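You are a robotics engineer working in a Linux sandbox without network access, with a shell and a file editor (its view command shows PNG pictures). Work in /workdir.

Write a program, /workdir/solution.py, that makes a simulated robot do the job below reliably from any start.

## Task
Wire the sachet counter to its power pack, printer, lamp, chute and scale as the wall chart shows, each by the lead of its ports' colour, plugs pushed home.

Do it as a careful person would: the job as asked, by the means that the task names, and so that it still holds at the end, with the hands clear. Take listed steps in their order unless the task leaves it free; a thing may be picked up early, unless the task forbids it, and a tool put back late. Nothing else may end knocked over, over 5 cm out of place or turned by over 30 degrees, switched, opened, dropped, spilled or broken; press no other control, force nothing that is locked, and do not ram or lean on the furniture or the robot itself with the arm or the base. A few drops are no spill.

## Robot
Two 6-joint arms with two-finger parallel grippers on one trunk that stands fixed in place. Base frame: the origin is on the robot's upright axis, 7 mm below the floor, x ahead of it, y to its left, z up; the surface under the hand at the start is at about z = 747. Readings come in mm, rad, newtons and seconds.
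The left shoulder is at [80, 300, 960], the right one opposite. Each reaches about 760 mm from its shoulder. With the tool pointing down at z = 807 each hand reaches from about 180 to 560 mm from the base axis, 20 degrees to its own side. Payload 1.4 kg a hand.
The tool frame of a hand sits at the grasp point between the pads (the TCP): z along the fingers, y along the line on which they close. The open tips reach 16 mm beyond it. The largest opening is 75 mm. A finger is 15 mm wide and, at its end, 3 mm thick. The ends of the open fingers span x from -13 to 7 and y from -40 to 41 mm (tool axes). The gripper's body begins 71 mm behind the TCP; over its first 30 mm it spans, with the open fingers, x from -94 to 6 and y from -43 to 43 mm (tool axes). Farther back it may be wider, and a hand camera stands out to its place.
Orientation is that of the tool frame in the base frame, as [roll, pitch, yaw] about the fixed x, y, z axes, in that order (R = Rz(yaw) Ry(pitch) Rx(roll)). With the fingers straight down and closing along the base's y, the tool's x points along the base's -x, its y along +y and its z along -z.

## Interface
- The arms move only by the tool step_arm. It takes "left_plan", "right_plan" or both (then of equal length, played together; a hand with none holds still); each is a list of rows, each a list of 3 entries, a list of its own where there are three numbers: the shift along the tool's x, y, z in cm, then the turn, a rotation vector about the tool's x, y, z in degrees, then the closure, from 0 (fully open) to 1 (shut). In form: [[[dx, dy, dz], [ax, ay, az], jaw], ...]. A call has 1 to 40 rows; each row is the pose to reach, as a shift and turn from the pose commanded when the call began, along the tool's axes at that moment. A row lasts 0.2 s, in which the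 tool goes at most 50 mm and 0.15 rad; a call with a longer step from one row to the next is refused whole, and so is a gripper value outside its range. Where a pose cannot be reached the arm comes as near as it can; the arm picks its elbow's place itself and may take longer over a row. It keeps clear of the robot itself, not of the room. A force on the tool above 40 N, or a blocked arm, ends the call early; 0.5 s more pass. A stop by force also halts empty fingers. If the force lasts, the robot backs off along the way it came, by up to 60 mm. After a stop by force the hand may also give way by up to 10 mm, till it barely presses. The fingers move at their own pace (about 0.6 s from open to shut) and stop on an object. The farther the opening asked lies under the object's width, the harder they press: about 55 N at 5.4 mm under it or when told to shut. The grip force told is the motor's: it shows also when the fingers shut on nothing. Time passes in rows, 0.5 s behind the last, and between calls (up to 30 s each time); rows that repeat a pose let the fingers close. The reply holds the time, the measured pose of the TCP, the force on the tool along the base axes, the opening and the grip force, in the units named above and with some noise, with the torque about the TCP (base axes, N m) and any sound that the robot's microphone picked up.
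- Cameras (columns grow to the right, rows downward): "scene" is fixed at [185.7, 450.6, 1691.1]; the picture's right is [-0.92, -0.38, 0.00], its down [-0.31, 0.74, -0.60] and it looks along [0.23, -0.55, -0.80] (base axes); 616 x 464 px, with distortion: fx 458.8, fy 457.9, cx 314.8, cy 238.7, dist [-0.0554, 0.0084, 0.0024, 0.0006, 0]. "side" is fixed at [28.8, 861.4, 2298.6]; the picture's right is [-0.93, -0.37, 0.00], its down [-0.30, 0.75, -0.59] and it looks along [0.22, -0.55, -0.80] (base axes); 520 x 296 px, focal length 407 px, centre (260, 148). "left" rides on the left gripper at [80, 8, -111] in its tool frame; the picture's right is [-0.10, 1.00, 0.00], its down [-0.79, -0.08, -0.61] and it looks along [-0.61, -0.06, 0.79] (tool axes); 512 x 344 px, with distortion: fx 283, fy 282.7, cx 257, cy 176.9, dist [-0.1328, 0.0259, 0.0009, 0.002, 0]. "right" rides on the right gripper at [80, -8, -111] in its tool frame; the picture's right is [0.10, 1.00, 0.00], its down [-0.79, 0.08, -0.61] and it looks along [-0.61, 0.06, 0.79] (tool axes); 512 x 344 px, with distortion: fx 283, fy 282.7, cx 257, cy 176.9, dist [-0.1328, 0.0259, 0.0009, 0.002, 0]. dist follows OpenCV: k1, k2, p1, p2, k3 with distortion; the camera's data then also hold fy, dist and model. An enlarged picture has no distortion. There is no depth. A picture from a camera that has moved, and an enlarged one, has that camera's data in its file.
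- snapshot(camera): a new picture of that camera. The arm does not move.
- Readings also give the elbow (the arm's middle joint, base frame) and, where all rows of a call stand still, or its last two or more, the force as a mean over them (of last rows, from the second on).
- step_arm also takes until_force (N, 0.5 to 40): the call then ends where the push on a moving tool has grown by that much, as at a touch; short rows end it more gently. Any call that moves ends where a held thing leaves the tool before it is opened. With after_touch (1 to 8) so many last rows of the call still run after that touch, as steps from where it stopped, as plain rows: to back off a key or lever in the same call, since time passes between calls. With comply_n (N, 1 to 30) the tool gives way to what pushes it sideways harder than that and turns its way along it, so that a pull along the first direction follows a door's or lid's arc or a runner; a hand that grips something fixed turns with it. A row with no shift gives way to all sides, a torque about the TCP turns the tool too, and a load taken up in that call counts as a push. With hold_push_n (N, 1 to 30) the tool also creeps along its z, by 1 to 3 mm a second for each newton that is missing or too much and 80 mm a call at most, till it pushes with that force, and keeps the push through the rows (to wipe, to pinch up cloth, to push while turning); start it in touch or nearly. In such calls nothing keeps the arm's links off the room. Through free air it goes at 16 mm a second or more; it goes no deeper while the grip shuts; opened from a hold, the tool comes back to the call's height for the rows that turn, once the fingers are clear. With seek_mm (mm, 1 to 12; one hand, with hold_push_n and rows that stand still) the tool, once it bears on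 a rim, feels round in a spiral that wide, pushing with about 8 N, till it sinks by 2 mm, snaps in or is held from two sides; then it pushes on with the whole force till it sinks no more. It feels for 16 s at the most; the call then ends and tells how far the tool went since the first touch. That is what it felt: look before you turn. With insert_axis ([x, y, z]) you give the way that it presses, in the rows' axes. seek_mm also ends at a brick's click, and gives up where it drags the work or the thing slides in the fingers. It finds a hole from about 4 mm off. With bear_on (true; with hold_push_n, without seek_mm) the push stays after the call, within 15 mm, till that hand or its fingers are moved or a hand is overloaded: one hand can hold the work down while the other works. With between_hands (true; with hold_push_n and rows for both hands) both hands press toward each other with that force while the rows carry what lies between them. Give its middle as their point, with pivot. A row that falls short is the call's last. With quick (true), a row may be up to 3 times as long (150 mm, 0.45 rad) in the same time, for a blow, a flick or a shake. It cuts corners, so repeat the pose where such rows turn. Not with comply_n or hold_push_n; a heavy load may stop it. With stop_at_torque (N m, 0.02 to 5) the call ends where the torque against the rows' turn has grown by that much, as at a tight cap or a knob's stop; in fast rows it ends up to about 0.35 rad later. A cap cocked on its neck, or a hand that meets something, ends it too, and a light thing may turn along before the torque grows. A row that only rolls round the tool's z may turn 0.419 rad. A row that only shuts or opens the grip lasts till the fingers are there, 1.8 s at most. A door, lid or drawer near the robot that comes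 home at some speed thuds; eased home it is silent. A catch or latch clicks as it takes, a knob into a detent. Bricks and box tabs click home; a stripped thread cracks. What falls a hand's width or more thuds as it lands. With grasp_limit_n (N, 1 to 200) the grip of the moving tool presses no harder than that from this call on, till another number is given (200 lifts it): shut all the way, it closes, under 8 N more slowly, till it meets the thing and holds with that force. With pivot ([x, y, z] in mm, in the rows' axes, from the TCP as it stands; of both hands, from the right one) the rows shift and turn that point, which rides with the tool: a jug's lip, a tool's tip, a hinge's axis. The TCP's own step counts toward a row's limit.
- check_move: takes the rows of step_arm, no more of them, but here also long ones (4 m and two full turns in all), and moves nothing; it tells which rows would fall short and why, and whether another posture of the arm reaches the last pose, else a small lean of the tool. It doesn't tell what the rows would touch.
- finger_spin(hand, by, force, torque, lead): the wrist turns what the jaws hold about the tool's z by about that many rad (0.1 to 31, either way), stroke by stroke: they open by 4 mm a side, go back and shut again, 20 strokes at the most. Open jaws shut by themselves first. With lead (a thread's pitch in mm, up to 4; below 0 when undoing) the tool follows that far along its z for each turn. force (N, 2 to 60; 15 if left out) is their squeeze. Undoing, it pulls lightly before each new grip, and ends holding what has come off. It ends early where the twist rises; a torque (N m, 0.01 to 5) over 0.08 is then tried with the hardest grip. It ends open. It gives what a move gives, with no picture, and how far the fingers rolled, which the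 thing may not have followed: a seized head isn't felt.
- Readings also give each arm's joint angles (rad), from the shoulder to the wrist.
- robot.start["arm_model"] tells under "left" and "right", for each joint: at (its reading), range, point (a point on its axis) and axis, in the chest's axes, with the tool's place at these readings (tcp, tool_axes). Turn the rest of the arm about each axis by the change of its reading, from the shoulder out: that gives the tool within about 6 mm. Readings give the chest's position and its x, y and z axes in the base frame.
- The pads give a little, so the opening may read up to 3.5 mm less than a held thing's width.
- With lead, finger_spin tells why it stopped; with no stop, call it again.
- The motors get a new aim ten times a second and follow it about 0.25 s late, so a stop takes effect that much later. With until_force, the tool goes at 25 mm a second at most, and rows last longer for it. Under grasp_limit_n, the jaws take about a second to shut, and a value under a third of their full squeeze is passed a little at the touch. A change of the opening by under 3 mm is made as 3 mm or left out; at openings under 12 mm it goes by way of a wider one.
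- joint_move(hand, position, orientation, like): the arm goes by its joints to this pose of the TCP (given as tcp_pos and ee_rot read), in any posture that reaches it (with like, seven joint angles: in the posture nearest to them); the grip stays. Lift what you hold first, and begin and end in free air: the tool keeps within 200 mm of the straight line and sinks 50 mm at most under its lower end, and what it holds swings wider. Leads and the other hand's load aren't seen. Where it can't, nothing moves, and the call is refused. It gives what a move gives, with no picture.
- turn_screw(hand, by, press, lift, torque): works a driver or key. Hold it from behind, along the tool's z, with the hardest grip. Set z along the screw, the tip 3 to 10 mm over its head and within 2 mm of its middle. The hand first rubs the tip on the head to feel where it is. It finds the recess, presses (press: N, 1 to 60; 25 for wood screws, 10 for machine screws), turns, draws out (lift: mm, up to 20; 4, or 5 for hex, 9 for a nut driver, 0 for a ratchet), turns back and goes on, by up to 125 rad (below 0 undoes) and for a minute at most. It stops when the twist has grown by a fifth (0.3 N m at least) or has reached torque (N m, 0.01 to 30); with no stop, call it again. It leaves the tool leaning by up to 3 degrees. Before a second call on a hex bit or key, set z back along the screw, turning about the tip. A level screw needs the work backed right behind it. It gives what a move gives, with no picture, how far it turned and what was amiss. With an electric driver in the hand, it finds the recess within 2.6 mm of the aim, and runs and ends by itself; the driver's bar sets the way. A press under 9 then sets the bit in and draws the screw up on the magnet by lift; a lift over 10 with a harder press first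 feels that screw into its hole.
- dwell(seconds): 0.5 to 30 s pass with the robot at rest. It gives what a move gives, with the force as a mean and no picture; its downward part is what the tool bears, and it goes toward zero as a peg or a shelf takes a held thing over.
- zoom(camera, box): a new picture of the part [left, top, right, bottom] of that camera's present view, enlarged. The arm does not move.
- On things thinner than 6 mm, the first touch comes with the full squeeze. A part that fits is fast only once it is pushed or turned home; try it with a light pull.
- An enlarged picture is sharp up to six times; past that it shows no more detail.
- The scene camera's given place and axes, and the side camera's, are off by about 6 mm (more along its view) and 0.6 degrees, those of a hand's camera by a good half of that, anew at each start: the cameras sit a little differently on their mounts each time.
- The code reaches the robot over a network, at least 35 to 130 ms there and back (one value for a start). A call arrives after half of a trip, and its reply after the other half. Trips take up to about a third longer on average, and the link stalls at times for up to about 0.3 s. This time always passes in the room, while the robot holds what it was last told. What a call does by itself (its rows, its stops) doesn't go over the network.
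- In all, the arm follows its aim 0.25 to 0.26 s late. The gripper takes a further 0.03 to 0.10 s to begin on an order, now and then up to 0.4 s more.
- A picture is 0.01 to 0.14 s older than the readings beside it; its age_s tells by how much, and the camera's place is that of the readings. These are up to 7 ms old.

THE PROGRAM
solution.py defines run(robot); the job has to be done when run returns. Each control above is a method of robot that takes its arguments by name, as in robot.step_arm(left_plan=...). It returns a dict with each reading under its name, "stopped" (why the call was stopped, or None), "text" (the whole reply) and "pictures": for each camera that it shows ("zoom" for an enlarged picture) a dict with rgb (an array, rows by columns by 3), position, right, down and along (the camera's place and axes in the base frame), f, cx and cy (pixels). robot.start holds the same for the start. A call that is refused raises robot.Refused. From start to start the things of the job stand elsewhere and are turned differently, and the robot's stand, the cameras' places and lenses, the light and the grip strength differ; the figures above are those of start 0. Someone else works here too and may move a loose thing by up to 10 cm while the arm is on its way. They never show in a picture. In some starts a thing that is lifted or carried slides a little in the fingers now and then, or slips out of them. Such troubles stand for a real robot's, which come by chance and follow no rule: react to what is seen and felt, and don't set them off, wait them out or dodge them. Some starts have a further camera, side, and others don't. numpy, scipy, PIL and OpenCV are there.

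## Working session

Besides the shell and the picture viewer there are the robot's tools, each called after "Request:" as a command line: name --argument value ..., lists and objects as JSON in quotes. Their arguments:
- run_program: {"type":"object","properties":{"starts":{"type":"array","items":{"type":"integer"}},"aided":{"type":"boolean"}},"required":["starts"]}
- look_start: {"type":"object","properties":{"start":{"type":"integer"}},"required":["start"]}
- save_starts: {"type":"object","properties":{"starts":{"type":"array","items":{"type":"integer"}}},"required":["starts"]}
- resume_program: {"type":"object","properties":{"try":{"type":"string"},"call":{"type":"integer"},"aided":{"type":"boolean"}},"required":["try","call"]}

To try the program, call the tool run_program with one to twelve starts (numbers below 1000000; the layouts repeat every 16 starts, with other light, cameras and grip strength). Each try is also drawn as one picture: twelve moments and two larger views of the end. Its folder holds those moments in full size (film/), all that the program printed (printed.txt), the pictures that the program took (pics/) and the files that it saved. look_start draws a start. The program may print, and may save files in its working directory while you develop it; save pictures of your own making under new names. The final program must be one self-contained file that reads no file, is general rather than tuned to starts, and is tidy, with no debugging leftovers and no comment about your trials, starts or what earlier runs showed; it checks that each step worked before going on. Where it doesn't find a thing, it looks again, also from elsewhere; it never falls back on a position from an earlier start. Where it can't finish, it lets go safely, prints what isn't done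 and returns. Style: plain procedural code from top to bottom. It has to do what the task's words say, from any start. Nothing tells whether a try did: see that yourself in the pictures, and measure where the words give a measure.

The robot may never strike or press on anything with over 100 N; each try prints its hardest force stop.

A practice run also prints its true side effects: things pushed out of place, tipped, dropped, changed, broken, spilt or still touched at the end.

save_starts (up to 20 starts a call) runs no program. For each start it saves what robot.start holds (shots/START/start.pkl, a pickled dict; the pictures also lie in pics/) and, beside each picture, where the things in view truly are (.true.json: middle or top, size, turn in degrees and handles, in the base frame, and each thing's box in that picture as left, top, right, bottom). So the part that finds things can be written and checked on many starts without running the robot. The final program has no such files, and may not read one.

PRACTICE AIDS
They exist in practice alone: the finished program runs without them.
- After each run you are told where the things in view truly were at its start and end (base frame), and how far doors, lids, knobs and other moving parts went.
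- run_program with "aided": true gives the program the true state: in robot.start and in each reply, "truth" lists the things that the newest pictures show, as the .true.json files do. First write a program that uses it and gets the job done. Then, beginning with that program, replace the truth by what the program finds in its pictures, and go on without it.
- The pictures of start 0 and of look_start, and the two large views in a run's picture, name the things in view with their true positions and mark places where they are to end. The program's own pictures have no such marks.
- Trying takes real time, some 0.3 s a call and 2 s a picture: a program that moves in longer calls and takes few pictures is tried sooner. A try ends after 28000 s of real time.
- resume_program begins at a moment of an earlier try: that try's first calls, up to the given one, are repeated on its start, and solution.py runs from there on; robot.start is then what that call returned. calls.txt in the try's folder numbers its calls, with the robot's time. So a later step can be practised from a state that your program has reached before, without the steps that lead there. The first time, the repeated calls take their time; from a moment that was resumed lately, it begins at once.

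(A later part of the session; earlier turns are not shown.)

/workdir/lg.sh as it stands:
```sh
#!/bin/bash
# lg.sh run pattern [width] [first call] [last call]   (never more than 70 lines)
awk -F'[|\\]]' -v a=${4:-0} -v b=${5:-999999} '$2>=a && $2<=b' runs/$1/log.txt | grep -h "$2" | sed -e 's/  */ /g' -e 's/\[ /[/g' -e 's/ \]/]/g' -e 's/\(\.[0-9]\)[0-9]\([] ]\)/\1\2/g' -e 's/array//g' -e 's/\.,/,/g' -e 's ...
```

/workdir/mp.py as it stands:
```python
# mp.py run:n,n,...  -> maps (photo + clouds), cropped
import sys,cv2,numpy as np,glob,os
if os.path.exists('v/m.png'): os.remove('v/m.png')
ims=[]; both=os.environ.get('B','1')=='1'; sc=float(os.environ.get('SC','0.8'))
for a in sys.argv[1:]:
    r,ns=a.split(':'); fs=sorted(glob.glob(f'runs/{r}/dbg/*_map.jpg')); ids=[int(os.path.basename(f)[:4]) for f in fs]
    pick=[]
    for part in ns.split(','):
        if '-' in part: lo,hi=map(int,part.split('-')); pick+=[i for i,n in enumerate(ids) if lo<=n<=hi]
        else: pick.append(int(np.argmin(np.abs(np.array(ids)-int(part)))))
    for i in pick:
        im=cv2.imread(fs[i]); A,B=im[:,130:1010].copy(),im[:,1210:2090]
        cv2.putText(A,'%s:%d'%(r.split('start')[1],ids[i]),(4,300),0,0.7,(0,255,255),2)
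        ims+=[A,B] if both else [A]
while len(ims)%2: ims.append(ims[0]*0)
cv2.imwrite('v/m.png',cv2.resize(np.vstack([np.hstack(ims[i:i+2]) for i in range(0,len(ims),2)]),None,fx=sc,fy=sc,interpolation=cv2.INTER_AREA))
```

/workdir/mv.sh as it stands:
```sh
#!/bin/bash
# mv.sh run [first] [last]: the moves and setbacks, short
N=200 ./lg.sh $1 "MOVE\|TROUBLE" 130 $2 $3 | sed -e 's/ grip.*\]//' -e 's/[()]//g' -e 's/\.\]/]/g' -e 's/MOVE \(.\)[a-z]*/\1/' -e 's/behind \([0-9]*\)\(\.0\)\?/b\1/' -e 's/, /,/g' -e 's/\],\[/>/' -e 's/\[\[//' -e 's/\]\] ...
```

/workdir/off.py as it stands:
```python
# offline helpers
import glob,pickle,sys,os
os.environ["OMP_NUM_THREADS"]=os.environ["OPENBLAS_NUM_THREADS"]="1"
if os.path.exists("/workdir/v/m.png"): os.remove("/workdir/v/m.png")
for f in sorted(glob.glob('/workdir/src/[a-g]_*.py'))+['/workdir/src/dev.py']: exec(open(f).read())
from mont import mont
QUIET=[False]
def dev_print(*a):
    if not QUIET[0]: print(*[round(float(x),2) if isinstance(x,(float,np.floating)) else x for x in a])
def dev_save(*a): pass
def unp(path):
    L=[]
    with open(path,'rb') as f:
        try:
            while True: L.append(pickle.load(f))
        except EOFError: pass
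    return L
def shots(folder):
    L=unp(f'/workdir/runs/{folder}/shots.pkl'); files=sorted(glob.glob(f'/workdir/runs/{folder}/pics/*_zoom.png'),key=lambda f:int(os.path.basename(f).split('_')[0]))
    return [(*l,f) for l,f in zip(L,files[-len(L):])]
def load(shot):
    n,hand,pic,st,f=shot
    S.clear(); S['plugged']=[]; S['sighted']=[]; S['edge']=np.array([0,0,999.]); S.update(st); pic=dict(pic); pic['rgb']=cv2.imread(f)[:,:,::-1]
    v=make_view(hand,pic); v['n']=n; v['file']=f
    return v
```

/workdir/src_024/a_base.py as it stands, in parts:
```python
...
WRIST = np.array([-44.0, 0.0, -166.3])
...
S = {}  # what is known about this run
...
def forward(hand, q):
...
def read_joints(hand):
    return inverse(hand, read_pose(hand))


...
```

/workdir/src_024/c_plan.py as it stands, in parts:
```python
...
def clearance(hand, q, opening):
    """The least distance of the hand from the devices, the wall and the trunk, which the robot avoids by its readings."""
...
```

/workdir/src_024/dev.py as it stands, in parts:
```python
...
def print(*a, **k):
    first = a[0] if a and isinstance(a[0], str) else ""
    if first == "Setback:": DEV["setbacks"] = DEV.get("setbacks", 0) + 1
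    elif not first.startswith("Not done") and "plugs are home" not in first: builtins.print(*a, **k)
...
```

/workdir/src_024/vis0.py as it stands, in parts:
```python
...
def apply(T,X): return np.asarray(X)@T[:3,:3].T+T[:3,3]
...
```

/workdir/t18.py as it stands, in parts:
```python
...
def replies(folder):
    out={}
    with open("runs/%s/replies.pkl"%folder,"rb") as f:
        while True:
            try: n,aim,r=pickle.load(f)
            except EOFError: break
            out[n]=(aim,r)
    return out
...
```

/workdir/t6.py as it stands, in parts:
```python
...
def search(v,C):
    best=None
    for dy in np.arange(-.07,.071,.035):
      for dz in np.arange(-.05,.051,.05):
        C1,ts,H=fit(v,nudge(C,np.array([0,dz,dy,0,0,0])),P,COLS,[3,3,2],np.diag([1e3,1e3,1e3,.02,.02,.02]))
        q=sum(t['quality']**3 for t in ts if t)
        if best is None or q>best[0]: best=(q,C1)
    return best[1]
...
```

Request:
run_program --starts '[0,2,3,12,14,15,18,19,25,29,30,43]' --aided true

```text
start 0: the program ran to its end; ended at 1203 s after 1076 calls; force stops 0; side effects: none; picture: runs/024_start0/film.png
truly, at the start (base frame, mm): black lead middle [291.0, 24.0, 750.0]; black plug middle [366.0, 216.0, 753.0], turned -2.0 degrees; black plug middle [212.0, -173.0, 753.0], turned 161.0 degrees; white lead middle [375.0, 27.0, 749.0]; white plug middle [389.0, 238.0, 753.0], turned 11.0 degrees; white plug middle [320.0, -181.0, 753.0], turned 169.0 degrees; yellow lead middle [230.0, -98.0, 750.0]; yellow plug middle [181.0, -308.0, 753.0], turned 180.0 degrees; red lead middle [397.0, -138.0, 749.0]; red plug middle [445.0, 74.0, 753.0], turned -13.0 degrees; red plug middle [375.0, -354.0, 753.0], turned -180.0 degrees; blue lead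 middle [286.0, -120.0, 749.0]; blue plug middle [343.0, 85.0, 753.0], turned -8.0 degrees; blue plug middle [281.0, -327.0, 753.0], turned -162.0 degrees; large check weight middle [531.0, 323.0, 779.0], turned -12.0 degrees; large check weight middle [541.0, 376.0, 779.0], turned -12.0 degrees
truly, at the end (base frame, mm): black lead middle [396.0, 182.0, 768.0]; black plug middle [504.0, 238.0, 787.0], turned -101.0 degrees; black plug middle [464.0, 45.0, 787.0], turned -102.0 degrees; white lead middle [374.0, 115.0, 764.0]; white plug middle [483.0, 138.0, 786.0], turned -102.0 degrees; white plug middle [453.0, -4.0, 786.0], turned -102.0 degrees; yellow lead middle [322.0, -113.0, 767.0]; yellow plug middle [446.0, -54.0, 787.0], turned -102.0 degrees; yellow plug middle [412.0, -220.0, 787.0], turned -101.0 degrees; red lead middle [313.0, -181.0, 765.0]; red plug middle [436.0, -103.0, 787.0], turned -102.0 degrees; red plug middle [394.0, -306.0, 787.0], turned -102.0 degrees; blue lead middle [307.0, -266.0, 769.0]; blue plug middle [425.0, -152.0, 787.0], turned -102.0 degrees; blue plug middle [370.0, -421.0, 787.0], turned -103.0 degrees; large check weight middle [531.0, 323.0, 779.0], turned -12.0 degrees
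home 10 plugged 10 setbacks 3

start 2: the program ran to its end; ended at 1260 s after 1041 calls; force stops 0; side effects: none; picture: runs/024_start2/film.png
truly, at the start (base frame, mm): black lead middle [414.0, 50.0, 742.0]; black plug middle [360.0, 251.0, 746.0], turned 32.0 degrees; black plug middle [403.0, -163.0, 746.0], turned 171.0 degrees; white lead middle [454.0, -104.0, 742.0]; white plug middle [450.0, 110.0, 746.0], turned -4.0 degrees; white plug middle [468.0, -317.0, 746.0], turned 178.0 degrees; yellow lead middle [198.0, -87.0, 742.0]; yellow plug middle [252.0, 112.0, 746.0], turned -27.0 degrees; yellow plug middle [266.0, -274.0, 746.0], turned -144.0 degrees; red lead middle [468.0, -16.0, 744.0]; red plug middle [483.0, 201.0, 746.0], turned -1.0 degrees; red plug middle [426.0, -229.0, 746.0], turned 162.0 degrees; blue lead middle [358.0, -74.0, 742.0]; blue plug middle [402.0, 131.0, 746.0], turned -6.0 degrees; blue plug middle [397.0, -270.0, 746.0], turned -147.0 degrees; large check weight middle [490.0, 376.0, 771.0], turned -1.0 degrees
truly, at the end (base frame, mm): black lead middle [373.0, 189.0, 760.0]; black plug middle [479.0, 288.0, 779.0], turned -91.0 degrees; black plug middle [475.0, 90.0, 779.0], turned -91.0 degrees; white lead middle [365.0, 119.0, 758.0]; white plug middle [476.0, 186.0, 779.0], turned -94.0 degrees; white plug middle [474.0, 40.0, 780.0], turned -91.0 degrees; yellow lead middle [365.0, -99.0, 758.0]; yellow plug middle [475.0, -10.0, 779.0], turned -91.0 degrees; yellow plug middle [472.0, -180.0, 779.0], turned -91.0 degrees; red lead middle [369.0, -169.0, 759.0]; red plug middle [475.0, -60.0, 780.0], turned -91.0 degrees; red plug middle [470.0, -267.0, 779.0], turned -91.0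 degrees; blue lead middle [379.0, -250.0, 761.0]; blue plug middle [473.0, -110.0, 779.0], turned -90.0 degrees; blue plug middle [467.0, -385.0, 779.0], turned -92.0 degrees; large check weight middle [490.0, 376.0, 771.0], turned -1.0 degrees
home 10 plugged 10 setbacks 0

start 3: the program ran to its end; ended at 1105 s after 980 calls; force stops 0; side effects: none; picture: runs/024_start3/film.png
truly, at the start (base frame, mm): black lead middle [333.0, 90.0, 744.0]; black plug middle [360.0, 302.0, 746.0], turned -11.0 degrees; black plug middle [370.0, -116.0, 746.0], turned -155.0 degrees; white lead middle [404.0, -65.0, 742.0]; white plug middle [380.0, 145.0, 746.0], turned 21.0 degrees; white plug middle [372.0, -276.0, 746.0], turned 169.0 degrees; yellow lead middle [260.0, -65.0, 742.0]; yellow plug middle [211.0, 146.0, 746.0], turned 10.0 degrees; yellow plug middle [276.0, -278.0, 746.0], turned 171.0 degrees; red lead middle [433.0, 51.0, 742.0]; red plug middle [424.0, 264.0, 746.0], turned -9.0 degrees; red plug middle [472.0, -161.0, 746.0], turned -173.0 degrees; blue lead middle [313.0, -58.0, 742.0]; blue plug middle [299.0, 156.0, 746.0], turned 18.0 degrees; blue plug middle [301.0, -274.0, 746.0], turned 179.0 degrees; large check weight middle [460.0, 400.0, 771.0], turned 2.0 degrees
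truly, at the end (base frame, mm): black lead middle [359.0, 195.0, 758.0]; black plug middle [454.0, 312.0, 779.0], turned -87.0 degrees; black plug middle [463.0, 114.0, 779.0], turned -88.0 degrees; white lead middle [357.0, 159.0, 758.0]; white plug middle [458.0, 210.0, 779.0], turned -88.0 degrees; white plug middle [465.0, 65.0, 779.0], turned -88.0 degrees; yellow lead middle [363.0, -71.0, 759.0]; yellow plug middle [469.0, 15.0, 779.0], turned -88.0 degrees; yellow plug middle [476.0, -155.0, 779.0], turned -87.0 degrees; red lead middle [371.0, -144.0, 761.0]; red plug middle [471.0, -36.0, 779.0], turned 93.0 degrees; red plug middle [480.0, -242.0, 779.0], turned 92.0 degrees; blue lead middle [385.0, -225.0, 763.0]; blue plug middle [473.0, -86.0, 779.0], turned -87.0 degrees; blue plug middle [484.0, -360.0, 779.0], turned -88.0 degrees; large check weight middle [460.0, 400.0, 771.0], turned 2.0 degrees
home 10 plugged 10 setbacks 1

start 12: the program ran to its end; ended at 1215 s after 998 calls; force stops 0; side effects: none; picture: runs/024_start12/film.png
truly, at the start (base frame, mm): black lead middle [342.0, 70.0, 749.0]; black plug middle [375.0, 283.0, 752.0], turned -9.0 degrees; black plug middle [308.0, -143.0, 752.0], turned 171.0 degrees; white lead middle [406.0, -111.0, 748.0]; white plug middle [390.0, 103.0, 752.0], turned 8.0 degrees; white plug middle [387.0, -325.0, 752.0], turned 171.0 degrees; yellow lead middle [270.0, -100.0, 748.0]; yellow plug middle [269.0, 115.0, 752.0], turned -12.0 degrees; yellow plug middle [293.0, -314.0, 752.0], turned 178.0 degrees; red lead middle [452.0, -95.0, 748.0]; red plug middle [431.0, 116.0, 752.0], turned 27.0 degrees; red plug middle [409.0, -304.0, 752.0], turned 161.0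 degrees; blue lead middle [348.0, -20.0, 750.0]; blue plug middle [306.0, 181.0, 752.0], turned 22.0 degrees; blue plug middle [347.0, -230.0, 752.0], turned 174.0 degrees; large check weight middle [461.0, 370.0, 777.0], turned 3.0 degrees
truly, at the end (base frame, mm): black lead middle [357.0, 174.0, 766.0]; black plug middle [455.0, 282.0, 785.0], turned -87.0 degrees; black plug middle [467.0, 84.0, 785.0], turned -87.0 degrees; white lead middle [355.0, 106.0, 763.0]; white plug middle [460.0, 180.0, 785.0], turned -90.0 degrees; white plug middle [469.0, 34.0, 785.0], turned -86.0 degrees; yellow lead middle [368.0, -105.0, 765.0]; yellow plug middle [473.0, -15.0, 786.0], turned -87.0 degrees; yellow plug middle [483.0, -185.0, 785.0], turned -87.0 degrees; red lead middle [396.0, -169.0, 762.0]; red plug middle [477.0, -65.0, 785.0], turned -87.0 degrees; red plug middle [487.0, -272.0, 785.0], turned -87.0 degrees; blue lead middle [407.0, -249.0, 764.0]; blue plug middle [479.0, -115.0, 785.0], turned -87.0 degrees; blue plug middle [493.0, -390.0, 785.0], turned -86.0 degrees; large check weight middle [461.0, 370.0, 777.0], turned 3.0 degrees
home 10 plugged 10 setbacks 2

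start 14: the program ran to its end; ended at 1372 s after 1184 calls; force stops 0; side effects: none; picture: runs/024_start14/film.png
truly, at the start (base frame, mm): black lead middle [405.0, 67.0, 749.0]; black plug middle [353.0, 261.0, 751.0], turned -23.0 degrees; black plug middle [416.0, -135.0, 751.0], turned 157.0 degrees; white lead middle [348.0, -17.0, 747.0]; white plug middle [366.0, 198.0, 751.0], turned -5.0 degrees; white plug middle [334.0, -232.0, 751.0], turned 177.0 degrees; yellow lead middle [308.0, -97.0, 747.0]; yellow plug middle [284.0, 119.0, 751.0], turned 9.0 degrees; yellow plug middle [328.0, -315.0, 751.0], turned -174.0 degrees; red lead middle [440.0, -95.0, 747.0]; red plug middle [479.0, 118.0, 751.0], turned -10.0 degrees; red plug middle [359.0, -293.0, 751.0], turned 145.0 degrees; blue lead middle [346.0, -70.0, 749.0]; blue plug middle [315.0, 129.0, 752.0], turned 29.0 degrees; large check weight middle [530.0, 343.0, 776.0], turned -9.0 degrees; large check weight middle [538.0, 397.0, 776.0], turned -9.0 degrees
truly, at the end (base frame, mm): black lead middle [391.0, 184.0, 765.0]; black plug middle [507.0, 258.0, 784.0], turned -99.0 degrees; black plug middle [476.0, 62.0, 784.0], turned -100.0 degrees; white lead middle [370.0, 92.0, 764.0]; white plug middle [491.0, 156.0, 784.0], turned -99.0 degrees; white plug middle [469.0, 13.0, 784.0], turned -99.0 degrees; yellow lead middle [346.0, -93.0, 764.0]; yellow plug middle [462.0, -37.0, 784.0], turned -99.0 degrees; yellow plug middle [436.0, -205.0, 785.0], turned -101.0 degrees; red lead middle [336.0, -179.0, 763.0]; red plug middle [456.0, -86.0, 785.0], turned -99.0 degrees; red plug middle [424.0, -291.0, 784.0], turned -99.0 degrees; blue lead middle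 [334.0, -259.0, 769.0]; blue plug middle [447.0, -136.0, 784.0], turned -98.0 degrees; blue plug middle [405.0, -407.0, 784.0], turned -100.0 degrees; large check weight middle [530.0, 343.0, 776.0], turned -9.0 degrees
home 10 plugged 10 setbacks 0

start 15: the program ran to its end; ended at 1166 s after 1009 calls; force stops 0; side effects: none; picture: runs/024_start15/film.png
truly, at the start (base frame, mm): black lead middle [319.0, 50.0, 750.0]; black plug middle [342.0, 263.0, 752.0], turned -2.0 degrees; black plug middle [328.0, -162.0, 752.0], turned -163.0 degrees; white lead middle [405.0, -115.0, 748.0]; white plug middle [366.0, 94.0, 752.0], turned 11.0 degrees; white plug middle [377.0, -320.0, 752.0], turned 157.0 degrees; yellow lead middle [246.0, -88.0, 748.0]; yellow plug middle [303.0, -290.0, 752.0], turned -142.0 degrees; red lead middle [454.0, -89.0, 748.0]; red plug middle [430.0, 127.0, 752.0], turned 6.0 degrees; red plug middle [452.0, -305.0, 752.0], turned 171.0 degrees; blue lead middle [325.0, -53.0, 749.0]; blue plug middle [342.0, -270.0, 752.0], turned -179.0 degrees; large check weight middle [464.0, 374.0, 777.0], turned 3.0 degrees; large check weight middle [461.0, 428.0, 777.0], turned 3.0 degrees; small check weight middle [458.0, 482.0, 769.0], turned 3.0 degrees
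truly, at the end (base frame, mm): black lead middle [360.0, 180.0, 767.0]; black plug middle [459.0, 286.0, 786.0], turned -87.0 degrees; black plug middle [469.0, 88.0, 786.0], turned -87.0 degrees; white lead middle [361.0, 124.0, 763.0]; white plug middle [464.0, 183.0, 785.0], turned -87.0 degrees; white plug middle [471.0, 38.0, 785.0], turned -87.0 degrees; yellow lead middle [371.0, -103.0, 765.0]; yellow plug middle [477.0, -12.0, 786.0], turned -86.0 degrees; yellow plug middle [486.0, -182.0, 786.0], turned -87.0 degrees; red lead middle [381.0, -172.0, 763.0]; red plug middle [480.0, -62.0, 785.0], turned -87.0 degrees; red plug middle [491.0, -269.0, 786.0], turned -87.0 degrees; blue lead middle [396.0, -254.0, 769.0]; blue plug middle [482.0, -112.0, 785.0], turned -87.0 degrees; blue plug middle [496.0, -386.0, 786.0], turned -87.0 degrees; large check weight middle [464.0, 374.0, 777.0], turned 3.0 degrees
home 10 plugged 10 setbacks 0

start 18: the program ran to its end; ended at 1191 s after 1023 calls; force stops 0; side effects: none; picture: runs/024_start18/film.png
truly, at the start (base frame, mm): black lead middle [414.0, 50.0, 742.0]; black plug middle [360.0, 251.0, 746.0], turned 32.0 degrees; black plug middle [403.0, -163.0, 746.0], turned 171.0 degrees; white lead middle [454.0, -104.0, 742.0]; white plug middle [450.0, 110.0, 746.0], turned -4.0 degrees; white plug middle [468.0, -317.0, 746.0], turned 178.0 degrees; yellow lead middle [198.0, -87.0, 742.0]; yellow plug middle [252.0, 112.0, 746.0], turned -27.0 degrees; yellow plug middle [266.0, -274.0, 746.0], turned -144.0 degrees; red lead middle [468.0, -16.0, 744.0]; red plug middle [483.0, 201.0, 746.0], turned -1.0 degrees; red plug middle [426.0, -229.0, 746.0], turned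 162.0 degrees; blue lead middle [358.0, -74.0, 742.0]; blue plug middle [402.0, 131.0, 746.0], turned -6.0 degrees; blue plug middle [397.0, -270.0, 746.0], turned -147.0 degrees; large check weight middle [490.0, 376.0, 771.0], turned -1.0 degrees
truly, at the end (base frame, mm): black lead middle [372.0, 191.0, 760.0]; black plug middle [479.0, 288.0, 780.0], turned -91.0 degrees; black plug middle [475.0, 90.0, 779.0], turned -91.0 degrees; white lead middle [366.0, 117.0, 758.0]; white plug middle [477.0, 185.0, 779.0], turned -91.0 degrees; white plug middle [474.0, 40.0, 779.0], turned -91.0 degrees; yellow lead middle [365.0, -99.0, 758.0]; yellow plug middle [475.0, -10.0, 779.0], turned -91.0 degrees; yellow plug middle [472.0, -180.0, 779.0], turned -91.0 degrees; red lead middle [386.0, -178.0, 756.0]; red plug middle [474.0, -60.0, 780.0], turned -91.0 degrees; red plug middle [470.0, -267.0, 779.0], turned -91.0 degrees; blue lead middle [385.0, -253.0, 759.0]; blue plug middle [473.0, -110.0, 779.0], turned -91.0 degrees; blue plug middle [467.0, -385.0, 780.0], turned -91.0 degrees; large check weight middle [490.0, 376.0, 771.0], turned -1.0 degrees
home 10 plugged 10 setbacks 0

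start 19: the program ran to its end; ended at 1367 s after 1137 calls; force stops 0; side effects: none; picture: runs/024_start19/film.png
truly, at the start (base frame, mm): black lead middle [333.0, 90.0, 744.0]; black plug middle [360.0, 301.0, 746.0], turned -11.0 degrees; black plug middle [369.0, -117.0, 746.0], turned -155.0 degrees; white lead middle [404.0, -65.0, 742.0]; white plug middle [380.0, 145.0, 746.0], turned 21.0 degrees; white plug middle [371.0, -276.0, 746.0], turned 169.0 degrees; yellow lead middle [260.0, -65.0, 742.0]; yellow plug middle [211.0, 146.0, 746.0], turned 10.0 degrees; yellow plug middle [276.0, -278.0, 746.0], turned 171.0 degrees; red lead middle [433.0, 51.0, 742.0]; red plug middle [424.0, 264.0, 746.0], turned -9.0 degrees; red plug middle [472.0, -162.0, 746.0], turned -173.0 degrees; blue lead middle [312.0, -58.0, 742.0]; blue plug middle [299.0, 155.0, 746.0], turned 18.0 degrees; blue plug middle [301.0, -275.0, 746.0], turned 179.0 degrees; large check weight middle [460.0, 400.0, 771.0], turned 2.0 degrees
truly, at the end (base frame, mm): black lead middle [354.0, 209.0, 759.0]; black plug middle [455.0, 312.0, 779.0], turned -87.0 degrees; black plug middle [463.0, 114.0, 779.0], turned -87.0 degrees; white lead middle [353.0, 137.0, 758.0]; white plug middle [458.0, 209.0, 779.0], turned -89.0 degrees; white plug middle [465.0, 64.0, 779.0], turned -87.0 degrees; yellow lead middle [363.0, -71.0, 759.0]; yellow plug middle [469.0, 14.0, 779.0], turned -88.0 degrees; yellow plug middle [476.0, -156.0, 779.0], turned -87.0 degrees; red lead middle [371.0, -148.0, 758.0]; red plug middle [471.0, -36.0, 779.0], turned -88.0 degrees; red plug middle [480.0, -242.0, 779.0], turned -87.0 degrees; blue lead middle [389.0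, -230.0, 761.0]; blue plug middle [472.0, -86.0, 779.0], turned -87.0 degrees; blue plug middle [484.0, -360.0, 779.0], turned -87.0 degrees; large check weight middle [460.0, 400.0, 771.0], turned 2.0 degrees
home 10 plugged 10 setbacks 4

start 25: the program ran to its end; ended at 1340 s after 1096 calls; force stops 0; side effects: none; picture: runs/024_start25/film.png
truly, at the start (base frame, mm): black lead middle [373.0, 165.0, 738.0]; black plug middle [377.0, 362.0, 742.0], turned 36.0 degrees; black plug middle [297.0, -33.0, 742.0], turned 162.0 degrees; white lead middle [398.0, 125.0, 740.0]; white plug middle [448.0, 331.0, 742.0], turned -12.0 degrees; white plug middle [427.0, -74.0, 742.0], turned -138.0 degrees; yellow lead middle [283.0, 36.0, 738.0]; yellow plug middle [305.0, 247.0, 742.0], turned -8.0 degrees; yellow plug middle [357.0, -152.0, 742.0], turned -134.0 degrees; red lead middle [485.0, 174.0, 739.0]; red plug middle [482.0, 388.0, 742.0], turned 1.0 degrees; red plug middle [429.0, -29.0, 742.0], turned 152.0 degrees; blue lead middle [489.0, 42.0, 738.0]; blue plug middle [468.0, 258.0, 742.0], turned 6.0 degrees; blue plug middle [510.0, -175.0, 742.0], turned -174.0 degrees; large check weight middle [476.0, 524.0, 768.0], turned 6.0 degrees
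truly, at the end (base frame, mm): black lead middle [381.0, 329.0, 756.0]; black plug middle [475.0, 435.0, 775.0], turned -84.0 degrees; black plug middle [495.0, 238.0, 775.0], turned -84.0 degrees; white lead middle [382.0, 255.0, 754.0]; white plug middle [484.0, 333.0, 775.0], turned -86.0 degrees; white plug middle [499.0, 188.0, 776.0], turned -84.0 degrees; yellow lead middle [406.0, 43.0, 754.0]; yellow plug middle [507.0, 139.0, 775.0], turned -85.0 degrees; yellow plug middle [523.0, -30.0, 776.0], turned -84.0 degrees; red lead middle [467.0, -69.0, 778.0]; red plug middle [511.0, 89.0, 775.0], turned -84.0 degrees; red plug middle [532.0, -117.0, 775.0], turned -84.0 degrees; blue lead middle [440.0, -103.0, 757.0]; blue plug middle [516.0, 39.0, 776.0], turned -84.0 degrees; blue plug middle [542.0, -234.0, 776.0], turned -85.0 degrees; large check weight middle [476.0, 524.0, 768.0], turned 6.0 degrees
home 10 plugged 10 setbacks 1

start 29: the program ran to its end; ended at 957 s after 805 calls; force stops 0; side effects: none; picture: runs/024_start29/film.png
truly, at the start (base frame, mm): black lead middle [317.0, 108.0, 739.0]; black plug middle [268.0, 310.0, 743.0], turned 28.0 degrees; black plug middle [315.0, -105.0, 743.0], turned -177.0 degrees; white lead middle [382.0, 210.0, 739.0]; white plug middle [305.0, 409.0, 743.0], turned 17.0 degrees; white plug middle [402.0, 6.0, 743.0], turned 164.0 degrees; yellow lead middle [272.0, 1.0, 739.0]; yellow plug middle [227.0, 214.0, 743.0], turned 8.0 degrees; yellow plug middle [306.0, -214.0, 743.0], turned -171.0 degrees; red lead middle [439.0, 50.0, 739.0]; red plug middle [418.0, 266.0, 743.0], turned 14.0 degrees; red plug middle [434.0, -168.0, 743.0], turned -179.0 degrees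; blue lead middle [343.0, -3.0, 739.0]; blue plug middle [341.0, 211.0, 743.0], turned 2.0 degrees; blue plug middle [413.0, -196.0, 743.0], turned -137.0 degrees; large check weight middle [432.0, 499.0, 769.0], turned 6.0 degrees
truly, at the end (base frame, mm): black lead middle [339.0, 301.0, 758.0]; black plug middle [432.0, 410.0, 777.0], turned -84.0 degrees; black plug middle [454.0, 213.0, 776.0], turned -83.0 degrees; white lead middle [343.0, 225.0, 753.0]; white plug middle [443.0, 307.0, 776.0], turned -84.0 degrees; white plug middle [459.0, 164.0, 776.0], turned -84.0 degrees; yellow lead middle [366.0, 20.0, 756.0]; yellow plug middle [467.0, 114.0, 777.0], turned -84.0 degrees; yellow plug middle [485.0, -55.0, 777.0], turned -84.0 degrees; red lead middle [380.0, -39.0, 753.0]; red plug middle [472.0, 64.0, 777.0], turned -84.0 degrees; red plug middle [495.0, -141.0, 777.0], turned -84.0 degrees; blue lead middle [404.0, -138.0, 756.0]; blue plug middle [477.0, 14.0, 777.0], turned -84.0 degrees; blue plug middle [507.0, -259.0, 777.0], turned -85.0 degrees; large check weight middle [432.0, 499.0, 769.0], turned 6.0 degrees
home 10 plugged 10 setbacks 0

start 30: the program ran to its end; ended at 1375 s after 1152 calls; force stops 0; side effects: none; picture: runs/024_start30/film.png
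truly, at the start (base frame, mm): black lead middle [405.0, 67.0, 749.0]; black plug middle [353.0, 261.0, 751.0], turned -23.0 degrees; black plug middle [416.0, -135.0, 751.0], turned 157.0 degrees; white lead middle [348.0, -17.0, 747.0]; white plug middle [366.0, 198.0, 751.0], turned -5.0 degrees; white plug middle [334.0, -232.0, 751.0], turned 177.0 degrees; yellow lead middle [308.0, -97.0, 747.0]; yellow plug middle [328.0, -315.0, 751.0], turned -174.0 degrees; red lead middle [440.0, -95.0, 747.0]; red plug middle [479.0, 118.0, 751.0], turned -10.0 degrees; red plug middle [359.0, -293.0, 751.0], turned 145.0 degrees; blue lead middle [346.0, -70.0, 749.0]; blue plug middle [315.0, 129.0, 752.0], turned 29.0 degrees; blue plug middle [244.0, -235.0, 751.0], turned 117.0 degrees; large check weight middle [530.0, 343.0, 776.0], turned -9.0 degrees; large check weight middle [538.0, 397.0, 776.0], turned -9.0 degrees
truly, at the end (base frame, mm): black lead middle [391.0, 186.0, 765.0]; black plug middle [507.0, 258.0, 785.0], turned -99.0 degrees; black plug middle [476.0, 63.0, 784.0], turned -100.0 degrees; white lead middle [383.0, 129.0, 768.0]; white plug middle [490.0, 158.0, 784.0], turned -103.0 degrees; white plug middle [468.0, 13.0, 784.0], turned -99.0 degrees; yellow lead middle [343.0, -105.0, 764.0]; yellow plug middle [463.0, -37.0, 784.0], turned -99.0 degrees; yellow plug middle [437.0, -205.0, 785.0], turned -99.0 degrees; red lead middle [336.0, -172.0, 763.0]; red plug middle [456.0, -86.0, 784.0], turned -98.0 degrees; red plug middle [424.0, -291.0, 784.0], turned -99.0 degrees; blue lead middle [334.0, -256.0, 766.0]; blue plug middle [447.0, -136.0, 785.0], turned -99.0 degrees; blue plug middle [404.0, -407.0, 784.0], turned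 -100.0 degrees; large check weight middle [530.0, 343.0, 776.0], turned -9.0 degrees
home 10 plugged 10 setbacks 0

start 43: the program ran to its end; ended at 1912 s after 1666 calls; force stops 0; side effects: none; picture: runs/024_start43/film.png
truly, at the start (base frame, mm): black lead middle [384.0, 93.0, 746.0]; black plug middle [364.0, 287.0, 749.0], turned -18.0 degrees; black plug middle [351.0, -115.0, 750.0], turned 157.0 degrees; white lead middle [438.0, 28.0, 745.0]; white plug middle [438.0, 221.0, 750.0], turned -29.0 degrees; white plug middle [419.0, -183.0, 749.0], turned 162.0 degrees; yellow lead middle [281.0, -45.0, 745.0]; yellow plug middle [254.0, 169.0, 749.0], turned -11.0 degrees; yellow plug middle [312.0, -260.0, 749.0], turned -170.0 degrees; red lead middle [503.0, -73.0, 745.0]; red plug middle [506.0, 145.0, 749.0], turned -1.0 degrees; red plug middle [501.0, -291.0, 749.0], turned 178.0 degrees; blue lead middle [380.0, -7.0, 746.0]; blue plug middle [408.0, 208.0, 750.0], turned -12.0 degrees; blue plug middle [374.0, -224.0, 749.0], turned -180.0 degrees; large check weight middle [511.0, 410.0, 775.0], turned 2.0 degrees
truly, at the end (base frame, mm): black lead middle [450.0, 147.0, 755.0]; black plug middle [505.0, 322.0, 783.0], turned -87.0 degrees; black plug middle [448.0, -66.0, 749.0], turned -173.0 degrees; white lead middle [413.0, 155.0, 773.0]; white plug middle [508.0, 219.0, 783.0], turned -88.0 degrees; white plug middle [513.0, 74.0, 783.0], turned 92.0 degrees; yellow lead middle [262.0, -48.0, 745.0]; yellow plug middle [254.0, 169.0, 749.0], turned -14.0 degrees; yellow plug middle [279.0, -264.0, 749.0], turned -169.0 degrees; red lead middle [427.0, -147.0, 759.0]; red plug middle [519.0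, -26.0, 783.0], turned -88.0 degrees; red plug middle [524.0, -233.0, 782.0], turned -88.0 degrees; blue lead middle [399.0, -286.0, 755.0]; blue plug middle [336.0, -221.0, 751.0], turned -138.0 degrees; blue plug middle [529.0, -350.0, 782.0], turned -90.0 degrees; large check weight middle [511.0, 410.0, 775.0], turned 2.0 degrees
home 6 plugged 6 setbacks 16
```

```bash
cd /workdir; cp -r src src_024; ./mv.sh 024_start43; for s in 0 3 12 19 25; do echo == $s; ./mv.sh 024_start$s | grep '!'; done; for f in runs/024_*; do echo -n "$(basename $f | cut -c10-):$(grep -c MOVE $f/log.txt) "; done; B=0 SC=0.6 python3 mp.py 024_start43:450-1100
```

```text
[100] r red 8 b0 -38,-314,-90>-130,-335,-20 102 
[135] r red 8 b0 -128,-340,-25 2 
[184] r red 3 b0 -52,3,50 11 s-24
[234] l white 6 b75 -77,142,135>-128,0,60 118  ! MISS white lead
[266] l white 6 b0 -61,189,30 1 
[324] l white 1 b150 -117,-30,-99>-96,163,-80 54 
[365] l white 1 b0 -74,19,-95 7 s24
[429] l black 5 b0 -156,269,75 84 
[488] r blue 9 b0 -162,-232,-90>-150,-385,-80 110 
[523] r blue 9 b0 -147,-388,-80 2 
[586] r blue 4 b180 -95,-163,88>-121,-337,80 87 
[623] r blue 4 b180 -160,-301,78>-179,-362,100 45 
[660] r blue 4 b0 -89,-170,45 14 s-12 ! MISS blue lead
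[696] r blue 4 b0 -77,-162,45 28  ! MISS blue lead
[733] l blue 4 b0 -79,-158,45>-170,-110,100 42 
[775] r blue 4 b0 -167,-104,90 8  ! MISS blue lead
[812] r blue 4 b0 -173,-105,90>-150,-60,-20 21 
[852] r blue 4 b0 -160,-55,40 41  ! MISS blue lead
[889] l blue 4 b0 -158,-57,40>-210,-60,140 55  ! left arm did not get through
[933] r blue 4 b0 -223,-65,80 46  ! MISS blue lead
[971] r blue 4 b0 -231,-61,80>-150,-35,-40 63 
[1016] r blue 4 b0 -161,-67,-30 76  ! MISS blue lead
[1059] r blue 4 b45 -195,-92,107>-198,-279,80 52 
[1101] l blue 4 b0 -228,-199,-45 18  ! blue plug is not where it was expected
[1133] r blue 4 b0 -226,-202,-45>-150,-335,40 29  ! MISS blue lead
[1169] r blue 4 b120 -218,-268,144>-131,-303,80 61  ! MISS blue lead
[1205] r blue 4 b0 -249,-189,-30>-210,-60,60 77 
[1247] r blue 4 b75 -220,-126,105>-172,-225,120 46 
[1288] r blue 4 b0 -186,-118,-20 32  ! MISS blue lead
[1330] l blue 4 b0 -193,-117,-15 57  ! MISS blue lead
[1367] r blue 4 b75 -219,-155,104>-203,-334,80 59 
[1404] l blue 4 b0 -209,-270,-25 16  ! blue MOVED
[1432] r blue 4 b75 -237,-314,109>-160,-359,-160 51 
[1473] r blue 4 b0 -238,-330,50 16  ! MISS blue lead
[1514] r blue 4 b0 -251,-325,50 40  ! MISS blue lead
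[1557] r blue 4 b45 -260,-357,164>-208,-274,120 53 
== 0
[97] r red 8 b75 -42,-235,-78>-128,-195,-60 123  ! MISS red lead
[349] l white 6 b0 -92,216,60 1  ! white plug does not go in
[500] l white 1 b105 -139,-46,-83>-92,118,-100 68  ! MISS white lead
== 3
[100] r red 8 b75 -29,-103,-84>-163,-286,-80 121  ! MISS red lead
== 12
[422] l blue 9 b90 -140,-123,-103>-166,-196,-80 138  ! MISS blue lead
[493] r blue 9 b75 -145,-287,-52>-148,-345,-60 37  ! blue MOVED
== 19
[100] r red 8 b75 -29,-107,-84>-163,-286,-80 120  ! MISS red lead
[226] r red 3 b105 -80,-55,75>-148,-63,80 63  ! MISS red lead
[621] r black 0 b45 -146,-34,-87>-112,29,-60 63  ! black MOVED
[888] l black 0 b0 -134,-57,-95 51 s24 ! another lead is in way of black one
== 25
[648] l white 1 b60 -134,-102,-80>-100,49,-80 31  ! MISS white lead
0:20 12:19 14:25 15:19 18:20 19:23 2:20 25:21 29:14 3:19 30:22 43:36 
```

View /workdir/v/m.png

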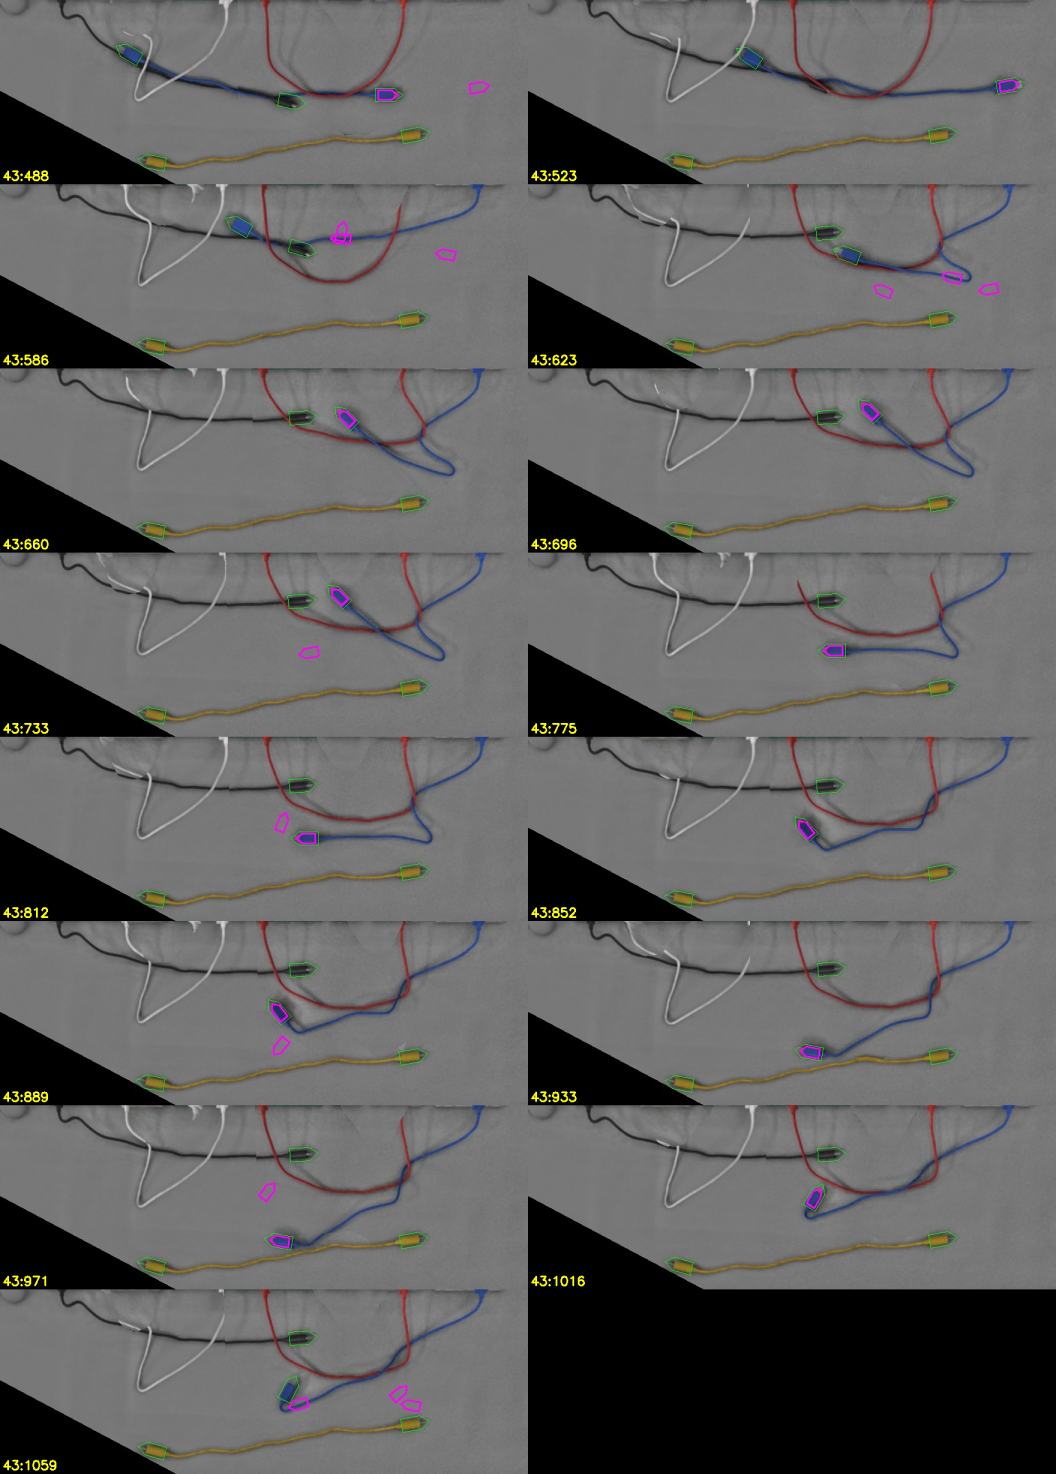

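```bash
cd /workdir && ./lg.sh 024_start43 "MOVE\|shut\|laid\|TROUBLE\|>>" 150 660 1060; for a in 43:234 0:97 0:500 3:100 12:422 19:100 19:226 25:648; do s=${a%:*}; n=${a#*:}; echo "== $a"; ./lg.sh 024_start$s "MOVE\|shut\|again\|down\|TROUBLE\|>>" 130 $n $((n+18)) | sed 's/MOVE.*grip/grip/' | tr '\n' ' '; echo; done
```

```text
[660] MOVE right blue 4 behind 0 [([-89, -170, 45.])] grip [0.7 -0.1 -0.7] 14 s-12
[673] shut 11.8 3.48
[673] TROUBLE the fingers do not hold the blue lead
[696] MOVE right blue 4 behind 0 [([-77, -162, 45.])] grip [0.7 0. -0.7] 28 
[710] shut 12.1 5.85
[710] TROUBLE the fingers do not hold the blue lead
[733] MOVE left blue 4 behind 0 [([-79, -158, 45.]), ([-170, -110, 100.])] grip [-0. -0.4 -0.9] 42 
[747] shut 12.1 -0.86
[753] laid [0.0 0.2 0.4 0.1 -1.1 1.6] 12.1
[775] MOVE right blue 4 behind 0 [([-167, -104, 90.])] grip [0.7 0. -0.7] 8 
[789] shut 12.1 2.54
[789] TROUBLE the fingers do not hold the blue lead
[812] MOVE right blue 4 behind 0 [([-173, -105, 90.]), ([-150, -60, -20.])] grip [0. 0. -1.] 21 
[824] shut 12.1 0.77
[830] laid [0.0 -1.2 -0.9 2.5 -0.7 -0.5] 12.1
[852] MOVE right blue 4 behind 0 [([-160, -55, 40.])] grip [0.7 0. -0.7] 41 
[866] shut 12.1 7.54
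[866] TROUBLE the fingers do not hold the blue lead
[889] MOVE left blue 4 behind 0 [([-158, -57, 40.]), ([-210, -60, 140.])] grip [-0. 0. -1.] 55 
[900] shut 12.1 -0.36
[906] >> ['the left forearm leant on something, up to 13 N', 'stopped in row 4 (left hand): the arm was blocked; the commanded pose is now the measure
[906] TROUBLE the left arm did not get through
[933] MOVE right blue 4 behind 0 [([-223, -65, 80.])] grip [0.7 0. -0.7] 46 
[948] shut 12.1 1.4
[948] TROUBLE the fingers do not hold the blue lead
[971] MOVE right blue 4 behind 0 [([-231, -61, 80.]), ([-150, -35, -40.])] grip [0. 0. -1.] 63 
[987] shut 12.1 -0.74
[994] laid [-0.0 -1.2 -1.6 1.8 -4.8 -2.2] 12.1
[1016] MOVE right blue 4 behind 0 [([-161, -67, -30.])] grip [0.7 0. -0.7] 76 
[1036] shut 12.1 7.84
[1036] TROUBLE the fingers do not hold the blue lead
[1059] MOVE right blue 4 behind 45.0 [([-195, -92, 107.]), ([-198, -279, 80.])] grip [0. 0. -1.] 52 
== 43:234
[234] grip [-0.5 0. -0.9] 118  [237] again [3.5 -1.9 -0.4] 23.2 [242] down [-0.0 -0.2 -0.0 -1.6 0.3 0.3] [243] shut 0.0 -2.17 [243] TROUBLE the fingers do not hold the white lead 
== 0:97
[97] grip [-0. 0.4 -0.9] 123  [100] again [-3.3 3.7 -3.5] 50.0 [105] down [-0.0 0.0 0.2 -2.0 -0.1 1.2] [106] shut 0.0 1.19 [106] TROUBLE the fingers do not hold the red lead 
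== 0:500
[500] grip [0.3 0.4 -0.9] 68  [506] again [2.3 2.7 3.6] 6.12 [510] down [-0.7 -0.6 -0.2 -0.1 -0.6 2.4] [511] shut 0.0 0.35 [511] TROUBLE the fingers do not hold the white lead 
== 3:100
[100] grip [-0. 0.4 -0.9] 121  [103] again [-3.3 3.6 2.5] 22.29 [109] down [0.0 0.6 0.7 -3.3 0.3 -0.6] [111] down [0.0 0.6 0.1 -1.3 0.3 -0.3] [112] shut 0.0 0.71 [112] TROUBLE the fingers do not hold the red lead 
== 12:422
[422] grip [0.3 0.4 -0.9] 138  [428] again [-1.2 -0.8 0.0] 2.27 [433] down [-0.3 0.1 -0.5 -1.2 -0.3 1.1] [434] shut 0.0 0.84 [434] TROUBLE the fingers do not hold the blue lead 
== 19:100
[100] grip [-0. 0.4 -0.9] 120  [103] again [-3.1 3.6 3.1] 21.98 [109] down [0.3 0. 0.6 -2.5 1.8 0.3] [110] shut 0.0 2.03 [110] TROUBLE the fingers do not hold the red lead 
== 19:226
[226] grip [0.3 -0.4 -0.9] 63  [232] again [0.6 1.4 0.1] 3.4 [237] down [0.0 0.1 0.6 -0.4 0.1 0.9] [238] shut 0.0 1.12 [238] TROUBLE the fingers do not hold the red lead 
== 25:648
[648] grip [0.5 0. -0.9] 31  [654] again [-0.7 0.3 1.7] 14.42 [658] down [-0.2 -0.4 0.1 -0.5 0.6 1.0] [659] shut 0.9 1.97 [660] TROUBLE the fingers do not hold the white lead 
```

```bash
cd /workdir && cat > t47.py <<'E'
import glob,re,collections,sys
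T=collections.defaultdict(list)
for f in sorted(glob.glob('runs/02[%s]_*/log.txt'%sys.argv[1])):
    key=None
    for l in open(f):
        if 'MOVE' in l:
            m=re.search(r'behind ([\d.]+).*grip \[(.*)\]',l); g=[float(x) for x in m[2].split()]; key=(abs(g[0]),abs(g[1])) if float(m[1]) else None
        elif ' shut ' in l and key: T[key].append(float(l.split()[2]))
for k in sorted(T): print(k,len(T[k]),'miss',sum(w<1.2 for w in T[k]),sorted(T[k])[::max(1,len(T[k])//14)])
E
python3 t47.py 2-4; ./lg.sh 024_start43 " end " 200 586 586; python3 - <<'E'
from off import *
R={r[0]:r for r in unp('runs/024_start43/replies.pkl')}; sh=shots('024_start43'); load([s for s in sh if s[0]<900][-1])
for n in sorted(R):
    if 900<=n<=907:
        r=R[n][2]; S['reply']=r; q=read_joints('left'); print(n,r['left_tcp_pos'],r['left_elbow'],apply(forward('left',q),WRIST).round(),q,round(clearance('left',q,12)),r['right_tcp_pos'],r['left_wrist_force'])
last=None
for n in sorted(R):
    t=[t for t in R[n][2].get('truth',[]) if t['name']=='blue plug' and t['centre'][0]<515]
    if t and 586<n<1060:
        t=t[0]; k=(t['foot_top_z'][0]-743,t['foot_top_z'][1]-t['foot_top_z'][0],t['tilt'])
        if k!=last: print(n,'%d+%d/%d'%k,end='  '); last=k
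E
```

```text
(0.0, 0.0) 94 miss 1 [0.3, 1.5, 1.7, 1.8, 1.8, 1.8, 1.8, 1.9, 1.9, 2.0, 2.0, 2.0, 2.1, 2.1, 2.2, 2.3]
(0.0, 0.2) 14 miss 3 [0.0, 0.1, 0.1, 1.6, 1.7, 1.7, 1.9, 1.9, 2.2, 2.2, 2.2, 2.4, 2.4, 3.0]
(0.0, 0.4) 13 miss 7 [0.0, 0.0, 0.0, 0.0, 0.0, 0.0, 0.0, 1.5, 2.3, 2.4, 2.5, 2.6, 2.7]
(0.3, 0.0) 39 miss 0 [1.5, 1.7, 1.8, 1.9, 2.0, 2.0, 2.1, 2.1, 2.1, 2.2, 2.2, 2.2, 2.3, 2.3, 2.3, 2.4, 2.6, 2.6, 2.7, 2.7]
(0.3, 0.4) 8 miss 4 [0.0, 0.0, 0.0, 0.0, 1.7, 2.0, 2.3, 2.5]
(0.5, 0.0) 16 miss 5 [0.0, 0.0, 0.0, 0.9, 1.1, 1.2, 1.3, 1.4, 1.4, 1.4, 1.5, 1.6, 1.8, 1.9, 2.3, 2.7]
[586] end black 0 [-110. -89.] True 0 {'white': (153, 290), 'red': (37, 50), 'blue': (53, 71)} 0 [('l', 120.0, False, 115), ('l', 195.0, False, 93)]
[586] end blue 4 [-75. 7.] True 0 {'black': (43, 97), 'red': (56, 273)} 0 [('r', 165.0, False, 88), ('r', 180.0, False, 87)]
[586] end yellow 7 [-230. -274.] True 0 {} 80 [('r', 0, True, 57), ('r', 0, True, 60)]
[586] end yellow 2 [-274. 152.] True 0 {} 100 [('r', 0, True, 13), ('r', 0, True, 16)]
900 [370.4, -35.4, 760.4] [204.9, 109.2, 1106.0] [342. -71. 926.] [ 0.92  0.98  1.26  0.94  1.58 -1.47] 73 [268.4, -344.2, 1057.4] [-1.2, 1.6, 2.6]
901 [369.6, -32.7, 808.4] [199.1, 116.7, 1119.8] [343. -72. 974.] [ 0.92  0.92  1.18  1.1   1.58 -1.47] 72 [268.4, -344.2, 1057.4] [0.0, -0.2, 0.0]
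903 [347.8, -10.1, 833.7] [269.0, 173.0, 1099.2] [462.  57. 943.] [ 0.54  1.02  1.13  1.17  0.75 -0.17] -17 [268.4, -344.2, 1057.4] [2.3, -0.5, 0.8]
904 [347.6, -9.9, 833.5] [269.0, 173.0, 1099.2] [462.  57. 943.] [ 0.54  1.02  1.13  1.17  0.75 -0.17] -17 [268.4, -344.2, 1057.4] [1.3, -0.4, 0.0]
905 [338.6, -30.4, 789.4] [269.1, 160.1, 1088.0] [450.  39. 900.] [ 0.59  1.06  1.21  0.95  0.74 -0.09] -3 [268.4, -344.2, 1057.4] [0.7, -0.2, 1.2]
906 [336.8, -32.4, 786.3] [268.1, 159.0, 1085.9] [449.  36. 897.] [ 0.6   1.07  1.21  0.95  0.74 -0.08] -1 [268.3, -344.1, 1057.3] [0.3, -0.6, 0.2]
907 [337.1, -32.3, 786.1] [268.1, 159.0, 1085.9] [449.  37. 897.] [ 0.6   1.07  1.21  0.94  0.75 -0.08] -1 [268.4, -344.0, 1057.3] [-0.4, 1.3, 0.3]
588 0+16/90  596 0+15/89  597 -4+30/73  599 -3+24/77  600 0+13/90  601 0+21/90  602 0+17/90  634 -4+36/72  636 -4+42/63  637 -1+18/89  638 0+17/90  747 -1+24/93  748 48+23/93  750 76+22/91  751 26+22/91  752 6+22/92  753 10+22/92  754 0+17/90  825 50+18/90  827 56+29/98  828 67+23/92  829 17+22/91  830 5+23/92  831 0+21/90  832 0+20/90  833 0+21/90  866 -1+20/93  868 0+20/90  869 0+21/90  900 -1+20/93  901 46+20/93  903 71+22/91  905 29+21/90  906 25+21/90  908 0+17/90  988 44+18/89  990 47+30/101  991 63+22/92  992 9+21/91  993 0+22/91  994 2+23/92  995 2+23/88  996 8+27/84  997 35+35/72  999 0+19/90  1032 0+21/90  1033 0+20/90  1035 0+21/90  1036 0+17/90  1038 0+18/90  
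```

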